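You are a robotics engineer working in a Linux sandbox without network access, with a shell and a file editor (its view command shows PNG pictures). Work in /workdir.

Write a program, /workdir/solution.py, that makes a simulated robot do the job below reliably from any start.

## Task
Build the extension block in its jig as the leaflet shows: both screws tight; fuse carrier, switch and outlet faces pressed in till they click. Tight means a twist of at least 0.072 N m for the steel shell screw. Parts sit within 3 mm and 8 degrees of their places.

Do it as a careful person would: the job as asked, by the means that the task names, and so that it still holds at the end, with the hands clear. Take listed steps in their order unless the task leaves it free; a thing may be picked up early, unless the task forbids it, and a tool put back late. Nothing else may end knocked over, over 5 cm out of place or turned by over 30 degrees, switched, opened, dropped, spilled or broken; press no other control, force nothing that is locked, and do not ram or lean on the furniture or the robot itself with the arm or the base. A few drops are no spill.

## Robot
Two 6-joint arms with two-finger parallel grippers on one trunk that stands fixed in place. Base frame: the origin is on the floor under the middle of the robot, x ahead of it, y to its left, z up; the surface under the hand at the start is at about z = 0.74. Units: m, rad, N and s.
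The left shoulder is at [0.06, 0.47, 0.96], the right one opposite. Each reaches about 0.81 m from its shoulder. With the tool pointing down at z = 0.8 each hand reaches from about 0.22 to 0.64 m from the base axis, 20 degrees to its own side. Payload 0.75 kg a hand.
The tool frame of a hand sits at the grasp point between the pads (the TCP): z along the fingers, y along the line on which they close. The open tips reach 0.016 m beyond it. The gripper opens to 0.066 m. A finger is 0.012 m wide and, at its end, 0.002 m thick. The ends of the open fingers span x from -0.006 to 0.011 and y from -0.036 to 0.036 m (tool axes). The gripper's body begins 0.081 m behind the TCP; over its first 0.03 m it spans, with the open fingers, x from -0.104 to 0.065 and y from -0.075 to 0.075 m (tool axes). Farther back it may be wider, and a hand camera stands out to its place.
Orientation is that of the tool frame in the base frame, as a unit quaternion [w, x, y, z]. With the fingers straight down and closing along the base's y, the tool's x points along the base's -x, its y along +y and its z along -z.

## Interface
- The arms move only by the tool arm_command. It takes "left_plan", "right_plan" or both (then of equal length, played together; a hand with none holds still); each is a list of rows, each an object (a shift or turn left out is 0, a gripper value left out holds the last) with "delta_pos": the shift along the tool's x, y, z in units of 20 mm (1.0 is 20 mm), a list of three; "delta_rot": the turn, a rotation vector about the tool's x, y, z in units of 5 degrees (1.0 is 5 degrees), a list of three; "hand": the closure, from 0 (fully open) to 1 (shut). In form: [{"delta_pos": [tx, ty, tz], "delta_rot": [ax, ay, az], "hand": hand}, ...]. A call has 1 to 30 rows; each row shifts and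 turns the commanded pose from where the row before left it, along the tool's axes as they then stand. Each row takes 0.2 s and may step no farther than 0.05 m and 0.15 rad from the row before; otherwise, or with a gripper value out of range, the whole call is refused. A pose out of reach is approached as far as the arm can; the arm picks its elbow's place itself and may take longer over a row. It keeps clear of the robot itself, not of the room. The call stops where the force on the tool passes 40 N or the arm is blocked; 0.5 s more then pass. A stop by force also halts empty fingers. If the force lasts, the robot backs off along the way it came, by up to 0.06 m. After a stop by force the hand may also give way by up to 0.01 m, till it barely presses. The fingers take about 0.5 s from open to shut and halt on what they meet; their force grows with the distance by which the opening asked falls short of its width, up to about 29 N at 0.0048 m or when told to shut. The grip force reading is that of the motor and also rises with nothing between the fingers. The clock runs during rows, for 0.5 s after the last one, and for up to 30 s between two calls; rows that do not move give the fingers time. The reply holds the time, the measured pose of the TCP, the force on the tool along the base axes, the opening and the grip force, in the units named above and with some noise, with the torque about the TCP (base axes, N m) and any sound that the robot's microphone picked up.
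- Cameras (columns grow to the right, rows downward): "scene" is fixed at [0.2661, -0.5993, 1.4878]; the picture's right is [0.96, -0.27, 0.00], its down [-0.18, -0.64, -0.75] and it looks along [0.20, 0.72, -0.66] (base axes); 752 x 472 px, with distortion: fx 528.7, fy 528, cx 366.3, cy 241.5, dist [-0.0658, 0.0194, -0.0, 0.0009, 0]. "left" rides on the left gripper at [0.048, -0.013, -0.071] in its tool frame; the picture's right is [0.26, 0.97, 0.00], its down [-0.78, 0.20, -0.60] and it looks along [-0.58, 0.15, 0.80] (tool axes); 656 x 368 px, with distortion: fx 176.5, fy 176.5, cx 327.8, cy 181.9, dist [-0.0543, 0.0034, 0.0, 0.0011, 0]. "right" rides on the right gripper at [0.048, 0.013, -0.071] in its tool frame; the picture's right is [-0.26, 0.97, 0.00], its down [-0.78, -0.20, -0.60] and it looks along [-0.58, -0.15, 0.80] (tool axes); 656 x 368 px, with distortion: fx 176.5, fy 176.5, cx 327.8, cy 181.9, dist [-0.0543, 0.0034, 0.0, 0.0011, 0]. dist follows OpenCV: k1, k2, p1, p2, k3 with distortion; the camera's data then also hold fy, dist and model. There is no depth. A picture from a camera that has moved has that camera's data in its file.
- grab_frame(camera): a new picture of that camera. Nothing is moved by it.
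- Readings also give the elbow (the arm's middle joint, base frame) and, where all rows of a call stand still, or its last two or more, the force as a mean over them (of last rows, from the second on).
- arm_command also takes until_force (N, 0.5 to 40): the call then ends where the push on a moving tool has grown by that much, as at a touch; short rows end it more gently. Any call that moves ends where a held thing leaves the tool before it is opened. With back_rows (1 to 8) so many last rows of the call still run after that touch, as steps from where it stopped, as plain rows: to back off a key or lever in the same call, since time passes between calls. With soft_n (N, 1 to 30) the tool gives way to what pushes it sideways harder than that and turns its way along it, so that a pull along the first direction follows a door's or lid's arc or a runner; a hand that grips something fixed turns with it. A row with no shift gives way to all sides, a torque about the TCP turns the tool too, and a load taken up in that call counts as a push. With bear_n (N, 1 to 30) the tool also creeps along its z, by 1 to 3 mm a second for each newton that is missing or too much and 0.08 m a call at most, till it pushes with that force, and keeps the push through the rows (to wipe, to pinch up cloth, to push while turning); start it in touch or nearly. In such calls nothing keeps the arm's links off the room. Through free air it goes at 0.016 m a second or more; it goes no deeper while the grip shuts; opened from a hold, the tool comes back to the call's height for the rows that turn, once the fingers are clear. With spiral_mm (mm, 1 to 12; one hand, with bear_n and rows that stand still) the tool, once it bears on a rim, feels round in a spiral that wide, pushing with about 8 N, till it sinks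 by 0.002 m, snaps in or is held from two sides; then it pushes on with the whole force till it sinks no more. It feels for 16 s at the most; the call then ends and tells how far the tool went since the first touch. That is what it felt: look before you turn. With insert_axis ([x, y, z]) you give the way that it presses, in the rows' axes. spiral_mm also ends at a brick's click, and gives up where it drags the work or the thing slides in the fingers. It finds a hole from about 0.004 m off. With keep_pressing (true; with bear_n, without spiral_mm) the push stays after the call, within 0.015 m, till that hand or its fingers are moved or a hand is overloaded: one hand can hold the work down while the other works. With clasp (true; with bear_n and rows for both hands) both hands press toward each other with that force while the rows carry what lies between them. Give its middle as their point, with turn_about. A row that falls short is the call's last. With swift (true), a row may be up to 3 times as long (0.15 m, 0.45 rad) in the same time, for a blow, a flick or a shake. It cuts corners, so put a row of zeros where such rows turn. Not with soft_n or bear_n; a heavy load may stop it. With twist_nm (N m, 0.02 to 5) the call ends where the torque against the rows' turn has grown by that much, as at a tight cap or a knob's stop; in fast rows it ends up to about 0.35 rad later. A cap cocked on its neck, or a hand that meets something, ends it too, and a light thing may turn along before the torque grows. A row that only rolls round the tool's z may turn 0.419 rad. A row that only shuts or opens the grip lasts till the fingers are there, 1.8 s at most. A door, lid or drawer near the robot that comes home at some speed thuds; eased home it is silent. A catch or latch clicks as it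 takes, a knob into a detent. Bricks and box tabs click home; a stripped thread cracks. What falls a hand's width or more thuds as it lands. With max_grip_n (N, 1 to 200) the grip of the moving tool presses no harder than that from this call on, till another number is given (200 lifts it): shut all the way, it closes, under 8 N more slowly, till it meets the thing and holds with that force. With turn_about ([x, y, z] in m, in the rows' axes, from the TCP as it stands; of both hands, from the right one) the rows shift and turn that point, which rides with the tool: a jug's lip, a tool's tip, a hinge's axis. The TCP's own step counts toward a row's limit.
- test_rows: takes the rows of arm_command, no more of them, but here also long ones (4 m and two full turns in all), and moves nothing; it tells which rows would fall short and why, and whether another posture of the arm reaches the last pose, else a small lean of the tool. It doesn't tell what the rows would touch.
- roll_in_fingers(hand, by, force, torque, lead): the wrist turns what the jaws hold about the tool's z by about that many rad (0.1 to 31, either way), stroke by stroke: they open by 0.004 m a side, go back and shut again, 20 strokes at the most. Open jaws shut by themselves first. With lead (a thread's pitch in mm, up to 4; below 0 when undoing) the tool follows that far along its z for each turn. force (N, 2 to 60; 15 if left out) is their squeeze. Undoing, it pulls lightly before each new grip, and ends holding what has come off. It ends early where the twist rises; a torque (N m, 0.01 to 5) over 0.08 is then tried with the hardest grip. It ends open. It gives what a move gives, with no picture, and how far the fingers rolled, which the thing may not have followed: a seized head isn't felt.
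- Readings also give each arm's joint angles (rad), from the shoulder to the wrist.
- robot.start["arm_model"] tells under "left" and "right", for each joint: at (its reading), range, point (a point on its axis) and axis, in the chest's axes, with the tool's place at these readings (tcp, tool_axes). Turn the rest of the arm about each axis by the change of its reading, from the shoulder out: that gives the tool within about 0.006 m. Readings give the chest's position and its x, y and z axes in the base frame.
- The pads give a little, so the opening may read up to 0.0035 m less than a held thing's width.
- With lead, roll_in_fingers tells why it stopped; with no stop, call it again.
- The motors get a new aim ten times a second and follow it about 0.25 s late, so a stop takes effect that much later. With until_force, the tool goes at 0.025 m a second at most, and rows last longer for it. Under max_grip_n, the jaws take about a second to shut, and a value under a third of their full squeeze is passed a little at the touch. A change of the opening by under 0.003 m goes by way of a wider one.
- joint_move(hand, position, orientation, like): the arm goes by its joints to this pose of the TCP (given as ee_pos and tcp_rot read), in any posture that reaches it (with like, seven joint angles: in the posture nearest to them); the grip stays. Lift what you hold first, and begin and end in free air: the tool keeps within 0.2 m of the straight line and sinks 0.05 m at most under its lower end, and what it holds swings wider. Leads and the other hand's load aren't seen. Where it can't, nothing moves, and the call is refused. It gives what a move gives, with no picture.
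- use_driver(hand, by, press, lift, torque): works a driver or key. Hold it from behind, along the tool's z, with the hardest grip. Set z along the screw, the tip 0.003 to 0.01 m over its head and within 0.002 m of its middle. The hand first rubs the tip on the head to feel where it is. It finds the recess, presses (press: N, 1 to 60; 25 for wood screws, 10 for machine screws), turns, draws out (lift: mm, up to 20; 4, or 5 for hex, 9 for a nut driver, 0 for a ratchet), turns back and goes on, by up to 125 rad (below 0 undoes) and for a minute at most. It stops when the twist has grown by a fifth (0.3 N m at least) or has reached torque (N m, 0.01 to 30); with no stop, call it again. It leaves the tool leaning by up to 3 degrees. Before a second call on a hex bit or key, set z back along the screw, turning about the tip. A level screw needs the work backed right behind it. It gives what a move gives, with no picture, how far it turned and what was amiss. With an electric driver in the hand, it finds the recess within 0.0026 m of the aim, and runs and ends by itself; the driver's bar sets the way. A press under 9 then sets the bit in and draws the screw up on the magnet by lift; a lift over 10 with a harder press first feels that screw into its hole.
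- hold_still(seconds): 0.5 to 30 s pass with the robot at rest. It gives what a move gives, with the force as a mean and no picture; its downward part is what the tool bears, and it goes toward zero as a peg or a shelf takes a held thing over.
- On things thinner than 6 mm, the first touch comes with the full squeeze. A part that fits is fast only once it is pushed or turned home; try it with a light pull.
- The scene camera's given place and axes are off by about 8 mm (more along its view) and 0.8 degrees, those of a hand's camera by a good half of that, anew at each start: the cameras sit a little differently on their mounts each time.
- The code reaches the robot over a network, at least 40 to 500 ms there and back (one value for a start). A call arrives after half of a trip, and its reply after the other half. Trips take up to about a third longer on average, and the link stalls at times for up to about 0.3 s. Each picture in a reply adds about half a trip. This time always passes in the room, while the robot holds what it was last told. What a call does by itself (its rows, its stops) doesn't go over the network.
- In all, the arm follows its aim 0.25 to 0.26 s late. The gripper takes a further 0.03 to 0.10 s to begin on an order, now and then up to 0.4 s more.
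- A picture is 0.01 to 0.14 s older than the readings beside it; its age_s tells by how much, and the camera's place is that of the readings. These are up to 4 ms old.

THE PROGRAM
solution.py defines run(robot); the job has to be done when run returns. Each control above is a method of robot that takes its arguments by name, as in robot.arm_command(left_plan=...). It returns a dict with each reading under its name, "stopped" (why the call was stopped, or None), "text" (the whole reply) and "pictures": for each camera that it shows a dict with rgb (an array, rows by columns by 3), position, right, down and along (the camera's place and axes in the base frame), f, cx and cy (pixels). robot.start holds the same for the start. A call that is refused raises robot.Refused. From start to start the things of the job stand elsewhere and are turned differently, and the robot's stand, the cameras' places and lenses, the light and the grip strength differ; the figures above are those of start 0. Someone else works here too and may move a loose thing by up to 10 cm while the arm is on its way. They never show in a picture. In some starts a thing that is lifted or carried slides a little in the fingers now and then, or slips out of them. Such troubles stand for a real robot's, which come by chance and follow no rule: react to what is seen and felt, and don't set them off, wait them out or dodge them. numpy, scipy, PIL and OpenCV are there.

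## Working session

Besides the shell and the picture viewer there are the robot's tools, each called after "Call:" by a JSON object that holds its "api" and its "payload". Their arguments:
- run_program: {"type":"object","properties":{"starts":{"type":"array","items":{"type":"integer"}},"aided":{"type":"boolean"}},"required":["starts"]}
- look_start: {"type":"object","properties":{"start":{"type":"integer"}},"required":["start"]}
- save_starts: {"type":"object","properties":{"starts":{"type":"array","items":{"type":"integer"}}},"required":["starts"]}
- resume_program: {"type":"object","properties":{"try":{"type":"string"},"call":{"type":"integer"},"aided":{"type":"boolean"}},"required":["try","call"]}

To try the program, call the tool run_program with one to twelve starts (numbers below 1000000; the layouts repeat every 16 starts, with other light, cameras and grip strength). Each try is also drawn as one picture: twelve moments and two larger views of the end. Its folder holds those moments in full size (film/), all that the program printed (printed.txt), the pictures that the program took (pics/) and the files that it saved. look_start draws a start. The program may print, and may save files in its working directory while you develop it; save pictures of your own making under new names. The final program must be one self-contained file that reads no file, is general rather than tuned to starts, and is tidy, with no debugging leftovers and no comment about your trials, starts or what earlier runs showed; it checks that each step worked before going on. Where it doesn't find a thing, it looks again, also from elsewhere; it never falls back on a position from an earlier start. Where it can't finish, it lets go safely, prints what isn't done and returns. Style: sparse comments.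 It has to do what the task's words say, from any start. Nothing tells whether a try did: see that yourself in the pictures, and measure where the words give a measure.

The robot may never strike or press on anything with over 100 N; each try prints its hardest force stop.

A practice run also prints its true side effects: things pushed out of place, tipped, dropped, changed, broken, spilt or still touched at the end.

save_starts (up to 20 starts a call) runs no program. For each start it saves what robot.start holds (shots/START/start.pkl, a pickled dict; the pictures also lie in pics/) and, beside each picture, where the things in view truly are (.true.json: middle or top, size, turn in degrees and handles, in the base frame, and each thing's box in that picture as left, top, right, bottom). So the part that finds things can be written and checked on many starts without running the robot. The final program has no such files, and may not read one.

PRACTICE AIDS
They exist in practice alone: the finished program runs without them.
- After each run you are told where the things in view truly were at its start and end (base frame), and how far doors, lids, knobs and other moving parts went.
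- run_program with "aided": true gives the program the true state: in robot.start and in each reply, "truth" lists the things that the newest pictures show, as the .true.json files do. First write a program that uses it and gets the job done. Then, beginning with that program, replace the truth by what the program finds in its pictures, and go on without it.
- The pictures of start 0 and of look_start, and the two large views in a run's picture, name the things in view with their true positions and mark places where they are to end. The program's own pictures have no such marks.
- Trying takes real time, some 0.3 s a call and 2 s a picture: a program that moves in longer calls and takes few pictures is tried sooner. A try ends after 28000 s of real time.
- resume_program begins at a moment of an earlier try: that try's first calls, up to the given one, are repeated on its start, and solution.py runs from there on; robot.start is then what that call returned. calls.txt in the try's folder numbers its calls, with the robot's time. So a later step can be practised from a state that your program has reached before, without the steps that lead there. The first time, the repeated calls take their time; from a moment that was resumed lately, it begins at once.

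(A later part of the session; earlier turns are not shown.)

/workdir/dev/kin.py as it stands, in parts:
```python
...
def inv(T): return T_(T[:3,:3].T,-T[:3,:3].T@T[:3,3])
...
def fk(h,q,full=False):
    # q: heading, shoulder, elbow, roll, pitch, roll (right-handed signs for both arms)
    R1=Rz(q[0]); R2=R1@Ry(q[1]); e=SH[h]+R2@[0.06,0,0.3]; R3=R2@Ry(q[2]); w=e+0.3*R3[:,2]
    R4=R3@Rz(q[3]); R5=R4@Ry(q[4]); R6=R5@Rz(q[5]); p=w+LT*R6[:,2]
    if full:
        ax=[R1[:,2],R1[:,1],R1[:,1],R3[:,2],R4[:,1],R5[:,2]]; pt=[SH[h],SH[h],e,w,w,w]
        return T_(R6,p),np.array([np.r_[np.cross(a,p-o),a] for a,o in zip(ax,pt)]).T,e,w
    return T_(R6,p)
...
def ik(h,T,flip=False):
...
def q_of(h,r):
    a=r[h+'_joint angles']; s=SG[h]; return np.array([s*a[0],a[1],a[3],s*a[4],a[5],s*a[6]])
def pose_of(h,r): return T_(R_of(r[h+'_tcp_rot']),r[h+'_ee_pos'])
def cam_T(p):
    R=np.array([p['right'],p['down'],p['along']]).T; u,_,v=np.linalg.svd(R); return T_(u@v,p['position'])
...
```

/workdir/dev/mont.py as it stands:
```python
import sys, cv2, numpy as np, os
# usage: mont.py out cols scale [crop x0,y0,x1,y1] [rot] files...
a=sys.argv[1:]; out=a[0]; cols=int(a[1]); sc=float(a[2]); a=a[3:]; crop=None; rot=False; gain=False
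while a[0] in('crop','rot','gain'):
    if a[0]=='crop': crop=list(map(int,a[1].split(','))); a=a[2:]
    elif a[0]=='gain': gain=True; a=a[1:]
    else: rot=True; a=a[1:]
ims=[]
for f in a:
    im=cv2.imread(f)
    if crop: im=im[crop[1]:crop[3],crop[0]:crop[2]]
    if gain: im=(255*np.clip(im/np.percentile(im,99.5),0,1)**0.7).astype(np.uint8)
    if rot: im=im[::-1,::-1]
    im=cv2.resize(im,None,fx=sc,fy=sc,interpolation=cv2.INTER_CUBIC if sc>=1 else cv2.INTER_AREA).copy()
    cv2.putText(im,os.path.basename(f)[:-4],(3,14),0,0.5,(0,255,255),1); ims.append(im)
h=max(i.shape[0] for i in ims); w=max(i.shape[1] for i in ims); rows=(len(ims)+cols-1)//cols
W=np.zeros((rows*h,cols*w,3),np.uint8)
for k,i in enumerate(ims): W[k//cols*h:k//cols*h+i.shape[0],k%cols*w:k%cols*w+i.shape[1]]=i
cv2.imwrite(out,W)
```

View /workdir/v/a.png

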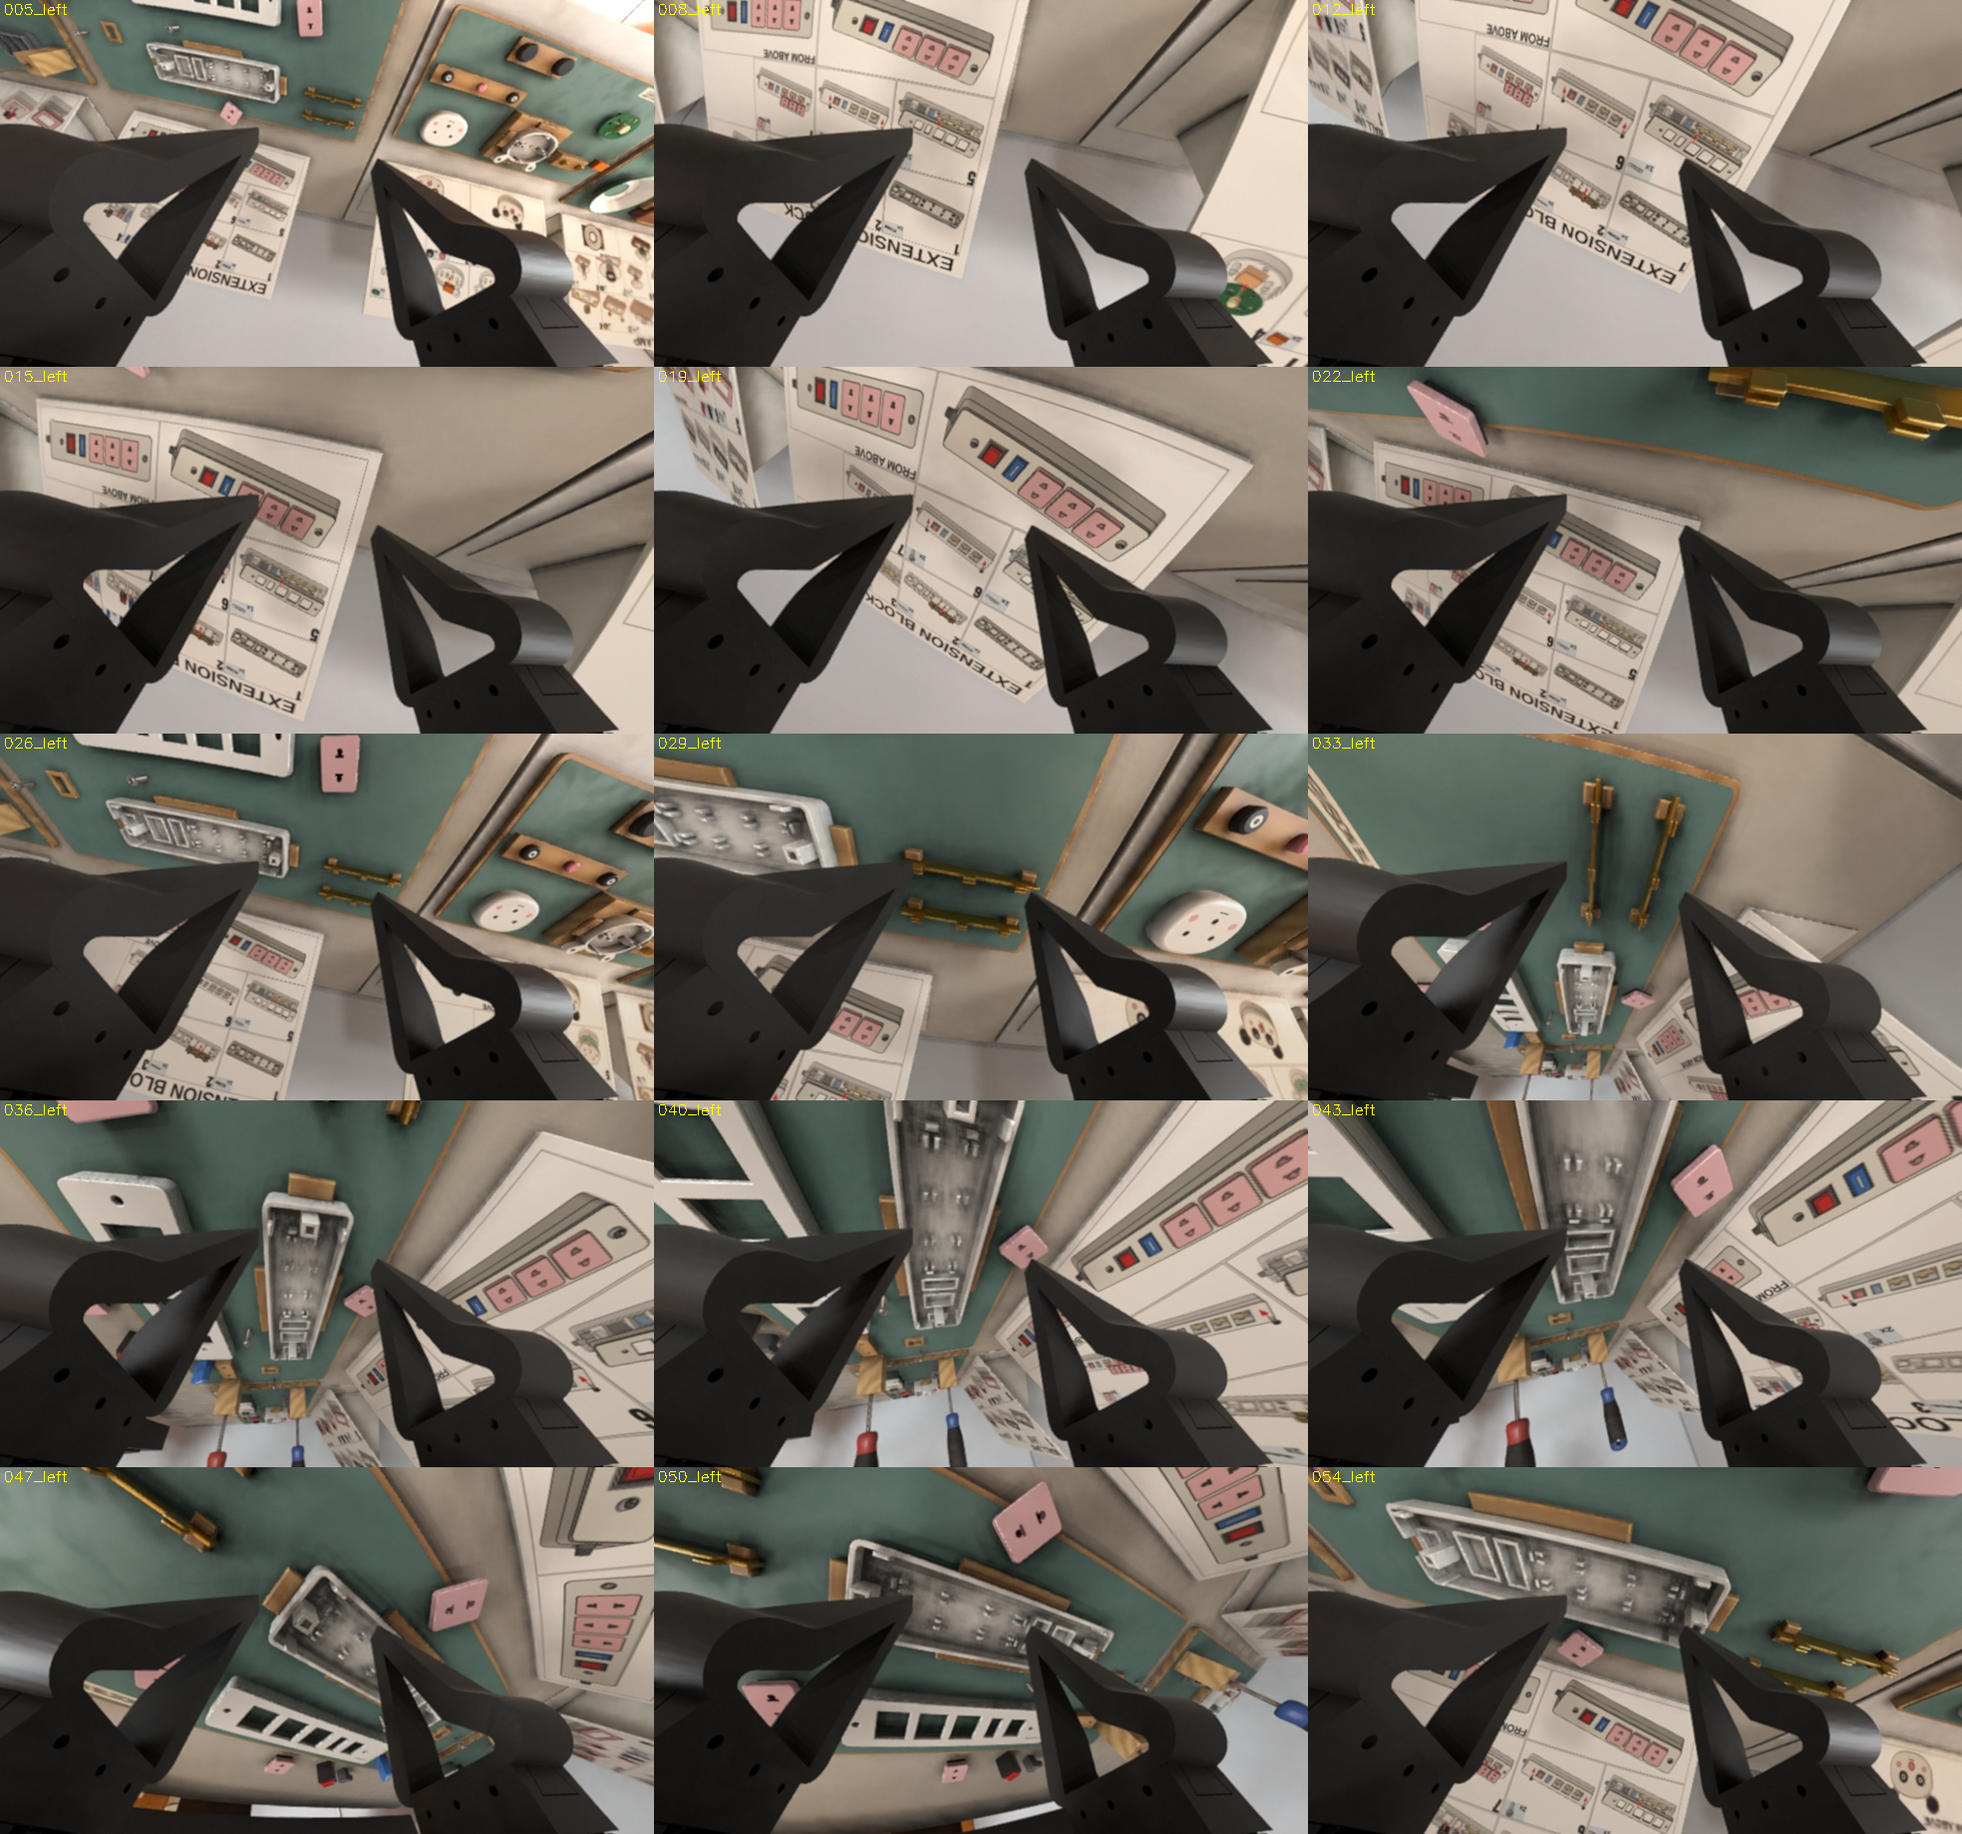

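View /workdir/v/b.png

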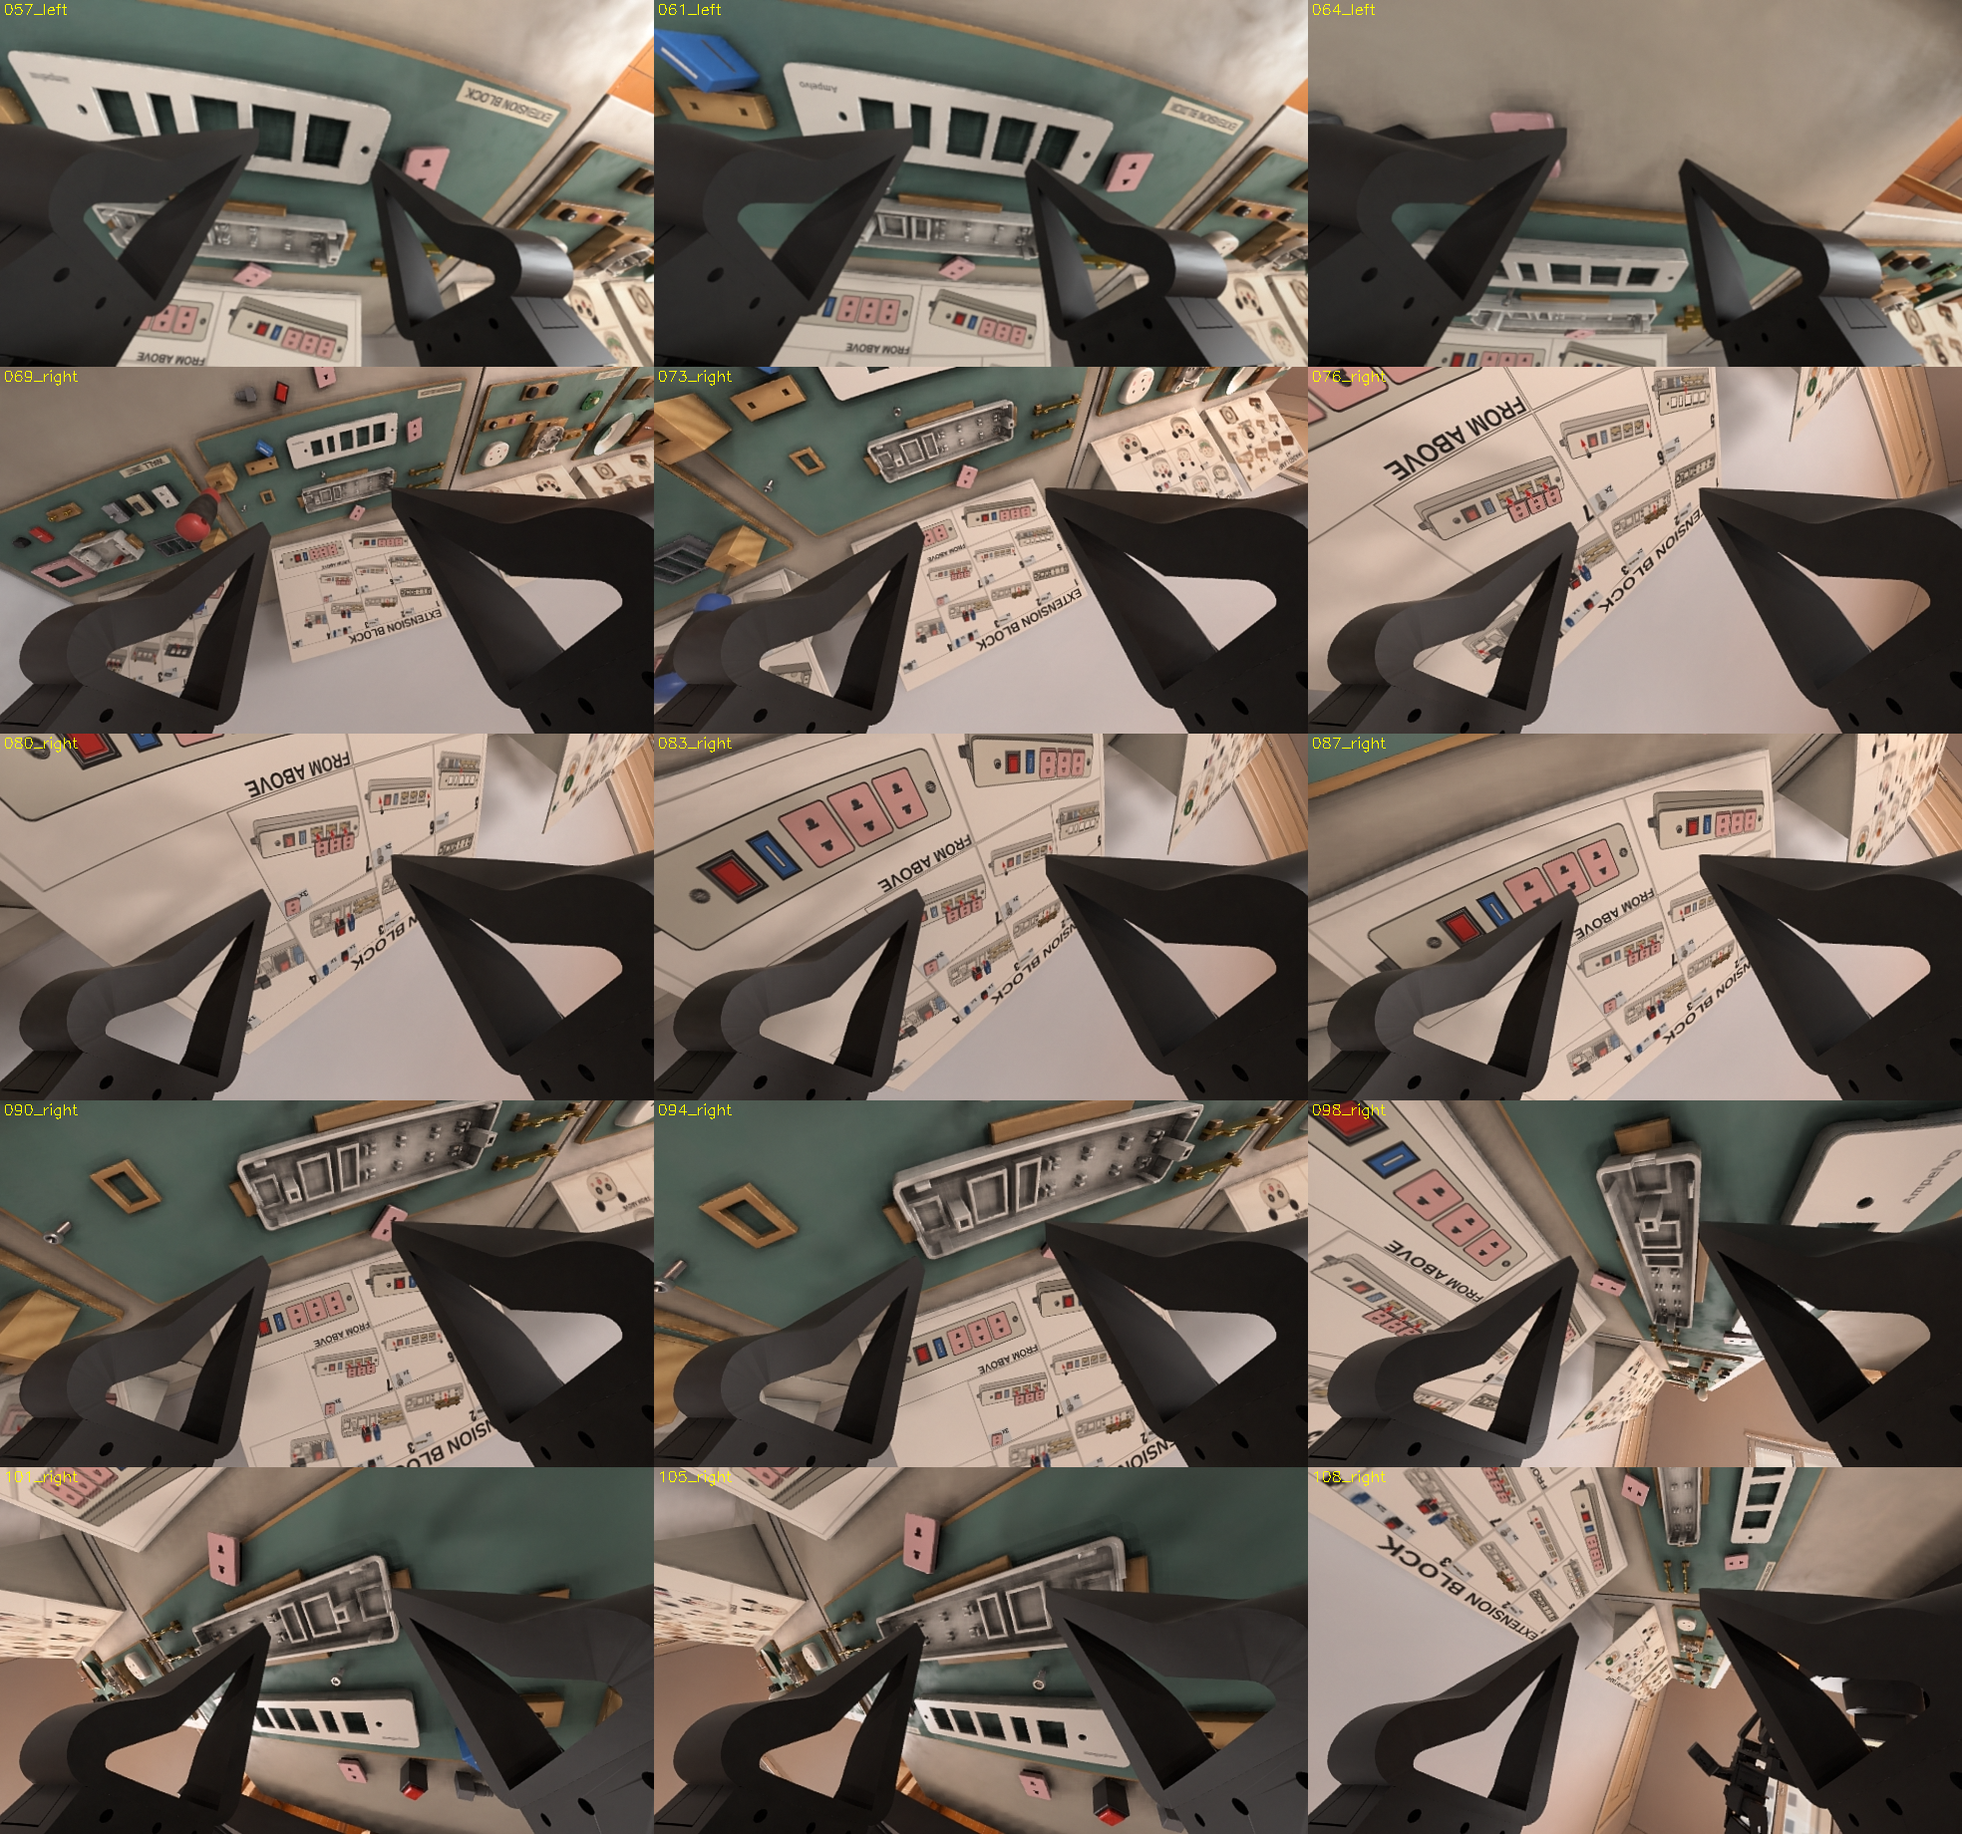

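```bash
cd /workdir; P=runs/004_start14/pics; python3 dev/mont.py v/a.png 1 5 crop 220,0,560,150 rot gain $P/094_right.png runs/004_start9/pics/094_right.png;  python3 dev/mont.py v/b.png 2 3 crop 0,0,330,330 rot gain $P/083_right.png $P/080_right.png
```

```text
[ WARN:0@0.106] global loadsave.cpp:275 findDecoder imread_('runs/004_start9/pics/094_right.png'): can't open/read file: check file path/integrity
Traceback (most recent call last):
  File "/workdir/dev/mont.py", line 11, in <module>
    if crop: im=im[crop[1]:crop[3],crop[0]:crop[2]]
                ~~^^^^^^^^^^^^^^^^^^^^^^^^^^^^^^^^^
TypeError: 'NoneType' object is not subscriptable
```

View /workdir/v/a.png

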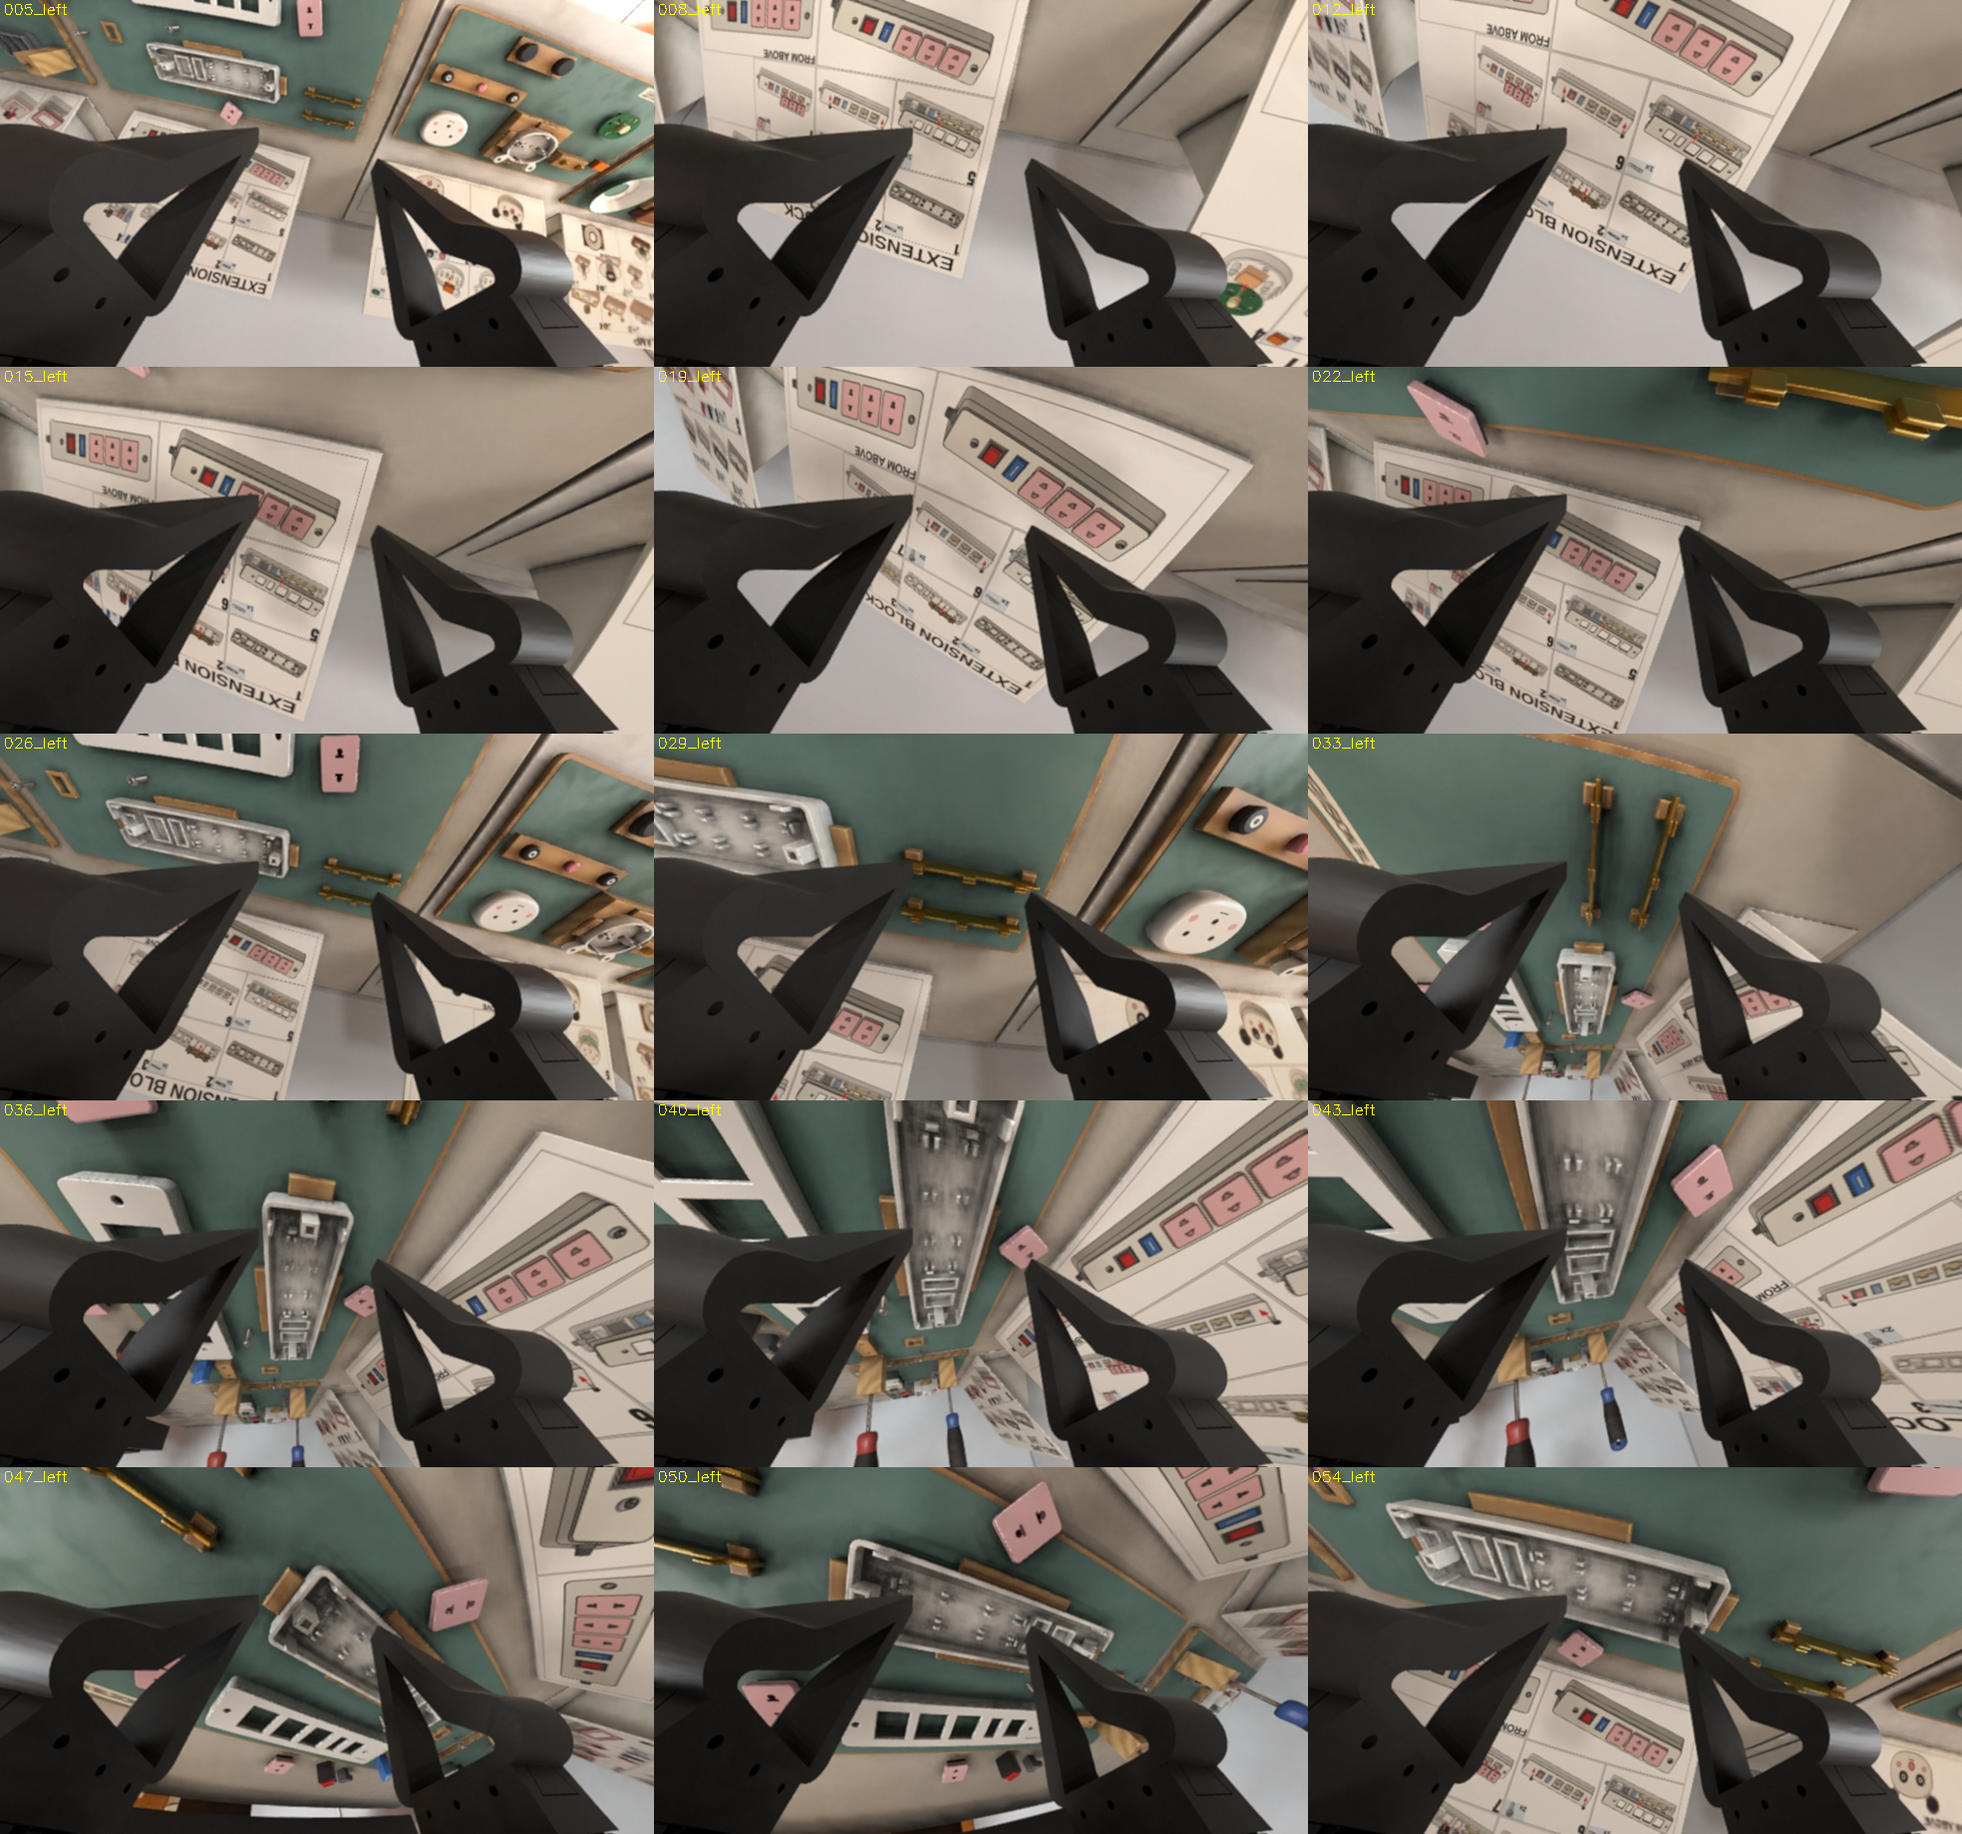

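View /workdir/v/b.png

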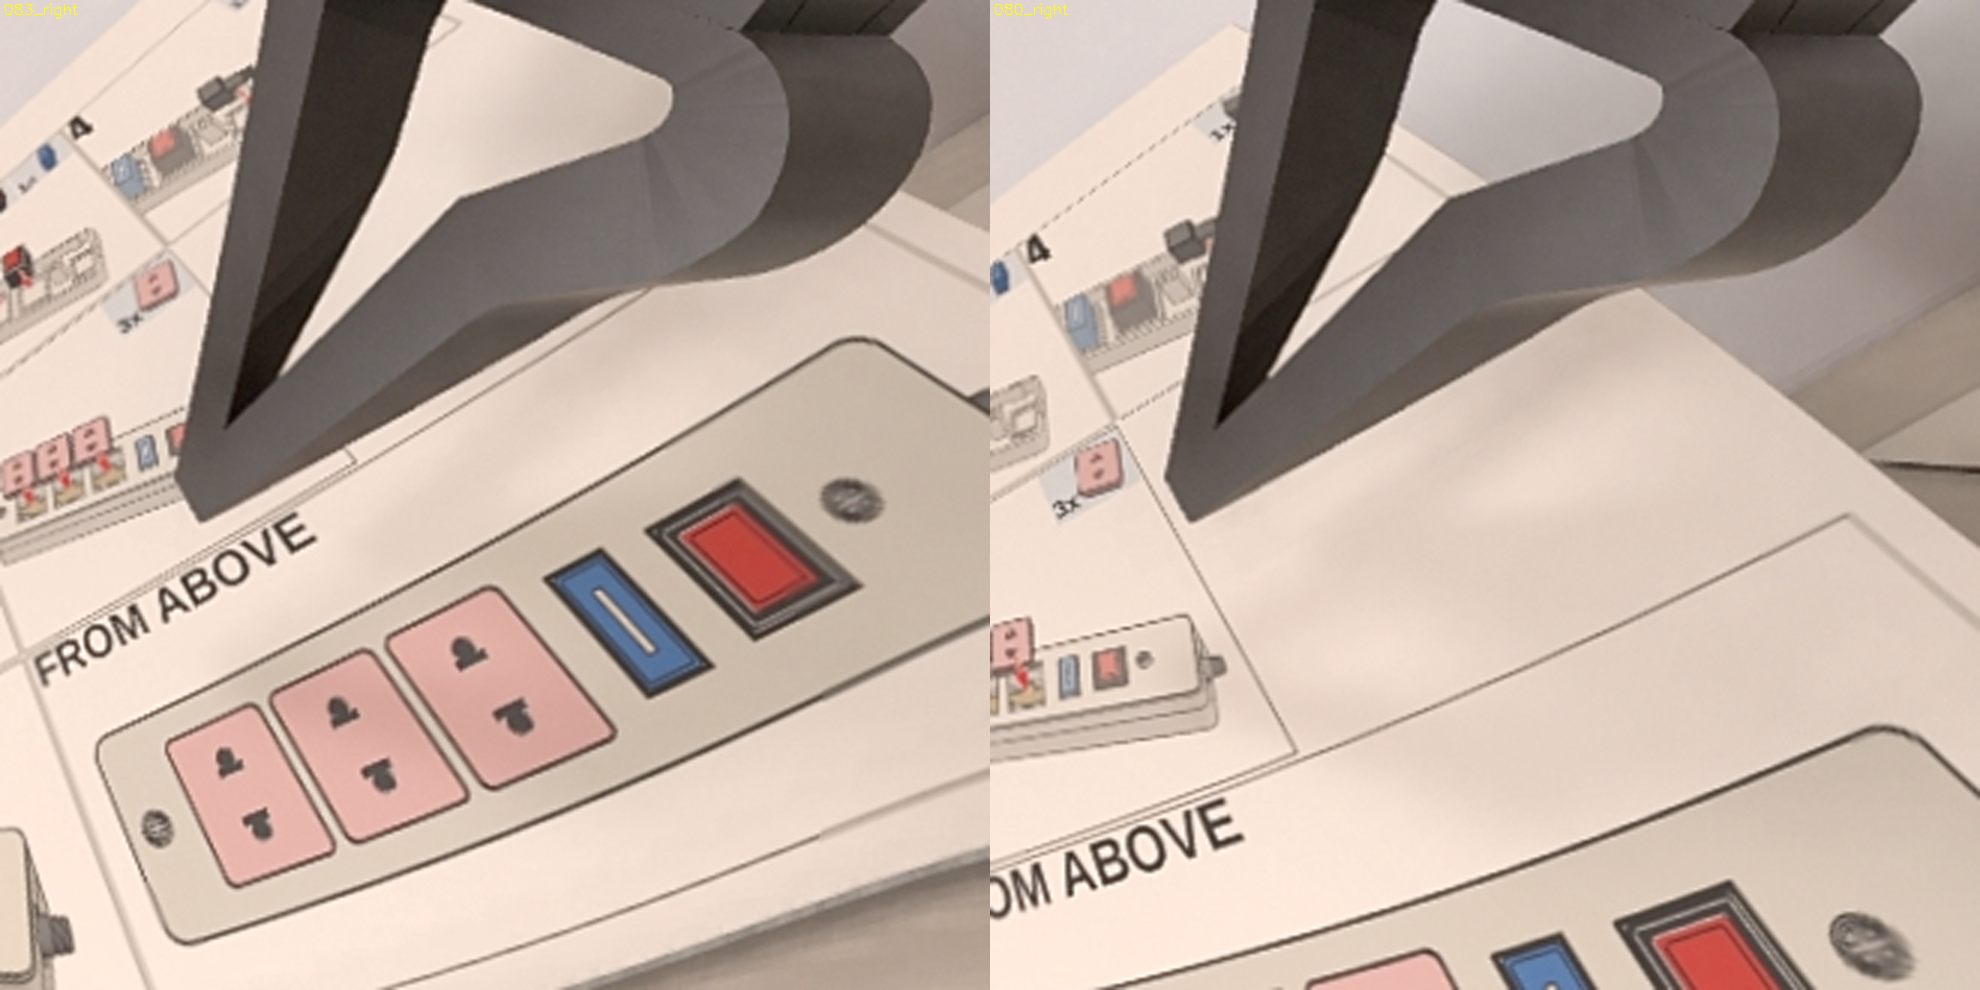

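```bash
cd /workdir; P=runs/004_start14/pics; python3 dev/mont.py v/a.png 1 4 crop 220,0,560,170 rot gain $P/094_right.png; cd dev; python3 -c "
from kin import *
for run in ['004_start14']:
  L=pickle.load(open(f'../runs/{run}/log.pkl','rb'))
  prev={}
  for k,m,r in L:
    if k=='pic':
        h=m['c']; r0=m['last']; q=ik(h,cam_T(r['pictures'][h])@inv(inv(pose_of(h,r0))@cam_T(r['pictures'][h]))); q=q_of(h,r0); qc=ik(h,m['cmd'][h]); _,J,_,_=fk(h,q,True)
        tau=J.T@np.r_[r0[h+'_ft_force'],r0[h+'_torque']]
        d=np.sign(qc-prev.get(h,qc)); prev[h]=qc
        print(h[0],' '.join('%+d'%x for x in d),'|',' '.join('%5.0f'%x for x in (qc-q)*1e3),'|',' '.join('%5.2f'%x for x in tau),'|',' '.join('%5.2f'%x for x in q))
"
```

```text
l +0 +0 +0 +0 +0 +0 |     0     7     1     5    -6     2 |  0.54 -0.84  0.00  0.11  0.43 -0.11 | -0.46  0.28  1.41 -0.01  1.19 -0.47
l +1 +1 -1 +1 -1 +1 |     4    -2     1    10   -13    -2 | -0.17 -0.29  1.32 -0.07  1.07 -0.06 | -0.38  0.73  1.08 -0.01  0.56 -0.20
l -1 +1 -1 -1 -1 -1 |     1    -5     2     2   -16     1 |  0.66  0.06  2.37  0.08  1.60  0.01 | -0.50  0.83  0.99 -0.00  0.38 -0.32
l +1 -1 +1 +1 -1 +1 |     4   -29     9    21    -6   -12 | -0.20  1.09 -2.25 -0.05 -1.52 -0.02 | -0.42  0.81  1.22 -0.02  0.35 -0.23
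l -1 +1 -1 -1 -1 -1 |     1     1    -3    26   -14   -18 | -1.30 -1.44  1.41 -0.03  0.80 -0.00 | -0.55  0.89  1.14 -0.03  0.08 -0.35
l +1 -1 +1 +1 +1 +1 |     5   -31    13    17    -6   -15 |  0.49  1.53 -1.70  0.02 -1.04 -0.01 | -0.47  0.83  1.34 -0.02  0.21 -0.27
l -1 -1 +1 -1 +1 -1 |    -4   -22     9     9    -5   -11 |  0.20  0.24 -2.53  0.20 -1.95  0.12 | -0.55  0.48  1.48 -0.01  0.94 -0.54
l +1 +1 -1 -1 +1 +1 |     4     1     1    10    -8    -1 | -0.20  0.82  3.22 -0.19  2.16 -0.10 | -0.43  0.77  1.27 -0.01  1.02 -0.42
l +1 +1 -1 -1 -1 +1 |     7    -2     1     7    -2     9 | -0.13 -0.72  0.75 -0.18  0.90 -0.11 | -0.41  0.78  1.26 -0.01  0.93  1.16
l -1 +1 -1 +1 +1 -1 |    -1    -3     6     7    -8   -12 | -0.59  0.76  3.29 -0.12  2.42  0.07 | -0.61  0.85  1.09 -0.01  0.94  0.98
l -1 +1 +1 +1 -1 -1 |    -0     0    14     2   -11    -5 | -0.15 -2.05 -1.34  0.11 -0.35  0.15 | -0.67  0.86  1.10 -0.00  0.74  0.90
l -1 +1 -1 -1 -1 -1 |    -2     1     5    -0    -6    -2 |  0.59 -1.86 -0.73  0.09 -0.04  0.01 | -0.73  0.90  1.10 -0.00  0.53  0.84
l +1 -1 -1 +1 +1 +1 |    -1   -33     6    -0    -5     9 |  0.04  1.98  0.11 -0.12 -0.70 -0.12 | -0.61  0.89  1.09 -0.00  0.94  2.00
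l -1 +1 -1 +1 -1 +1 |     3     1    -4     0    -4     2 | -0.92  0.15  2.85 -0.21  2.31 -0.03 | -0.68  0.89  1.05 -0.00  0.83  2.29
l +1 -1 +1 +1 +1 -1 |     4   -31    16     9    -9   -12 | -0.62  0.95 -1.87 -0.01 -1.91  0.13 | -0.65  0.88  1.06 -0.01  0.87 -0.64
l -1 -1 +1 -1 +1 -1 |    -2   -27    13     2     0    -6 |  0.29 -0.45 -3.75  0.08 -2.98  0.05 | -0.77  0.81  1.18 -0.00  1.16 -0.77
l -1 +1 -1 +0 +1 -1 |    -2    -7    14     2   -13    -6 |  0.07  1.92  4.09  0.13  3.21  0.09 | -0.84  0.98  0.81 -0.00  1.35 -0.84
l -1 -1 +1 +0 -1 -1 |    -3   -29    21     2   -10    -4 |  0.09  0.54 -2.79  0.02 -2.13  0.06 | -0.99  0.70  1.50 -0.00  0.95 -0.99
r +0 +0 +0 +0 +0 +0 |     3     5   -10    -7    -1     7 |  0.35  1.97  3.99  0.12  3.23 -0.07 |  0.89  0.51  0.79  0.01  1.58  0.88
r -1 +1 -1 +1 -1 -1 |    -2    -1     0   -10   -10     1 |  0.47  1.63  3.87  0.11  3.39  0.05 |  0.82  0.73  0.73  0.01  1.16  0.82
r -1 +1 -1 +1 -1 -1 |    -5    -6     7    33   -11   -44 |  0.80 -2.21 -0.89  0.03 -0.20  0.02 |  0.65  1.08  0.71 -0.03  0.05  0.52
r -1 -1 +1 +1 +1 -1 |    -1   -33     6   -56     1    42 | -0.97  2.40 -1.20  0.08 -0.97  0.12 |  0.57  0.96  0.90  0.06  0.17  0.35
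r +1 +1 +1 +1 -1 +1 |     1    -5    25   -70   -22    58 | -0.02 -2.41 -1.76  0.01 -0.60  0.00 |  0.63  1.01  0.93  0.07  0.07  0.40
r +1 +1 -1 -1 +1 +1 |     8    10    24   -40   -17    27 |  0.24 -4.54 -0.51  0.05  0.15  0.04 |  0.64  1.04  0.91  0.04  0.21  0.45
r +1 -1 -1 +1 +1 +1 |     4   -36     8    -9    -5     4 | -0.04  2.57  0.76 -0.07 -0.48 -0.09 |  0.73  0.96  0.74  0.01  1.03  0.73
r -1 +1 +1 -1 -1 -1 |    -8    -9    17   -12   -10    -1 |  0.13 -1.97 -2.30  0.14 -1.23  0.09 |  0.73  0.96  0.88  0.01  0.86  0.72
r +0 +0 +0 +0 +0 -1 |    -6    -9    15   -10   -15    -6 |  0.45  0.96  2.29  0.09  1.63  0.04 |  0.73  0.96  0.89  0.01  0.87 -0.84
r +0 +0 +0 +0 +0 -1 |    -4    -9    15    -5   -12   -11 |  0.41  0.42  1.74  0.23  1.33  0.12 |  0.72  0.96  0.89  0.01  0.86 -2.24
r +1 +1 -1 +1 -1 +1 |     1    -5    11    -9   -14     6 | -0.29  0.57  2.53 -0.17  2.23 -0.11 |  0.76  1.03  0.77  0.01  0.82 -2.21
r +1 -1 +1 -1 +1 +1 |     6   -29    15    -3    -9     4 | -0.74 -0.45 -3.53 -0.22 -3.16 -0.07 |  0.81  0.62  0.88  0.00  0.97 -0.76
```

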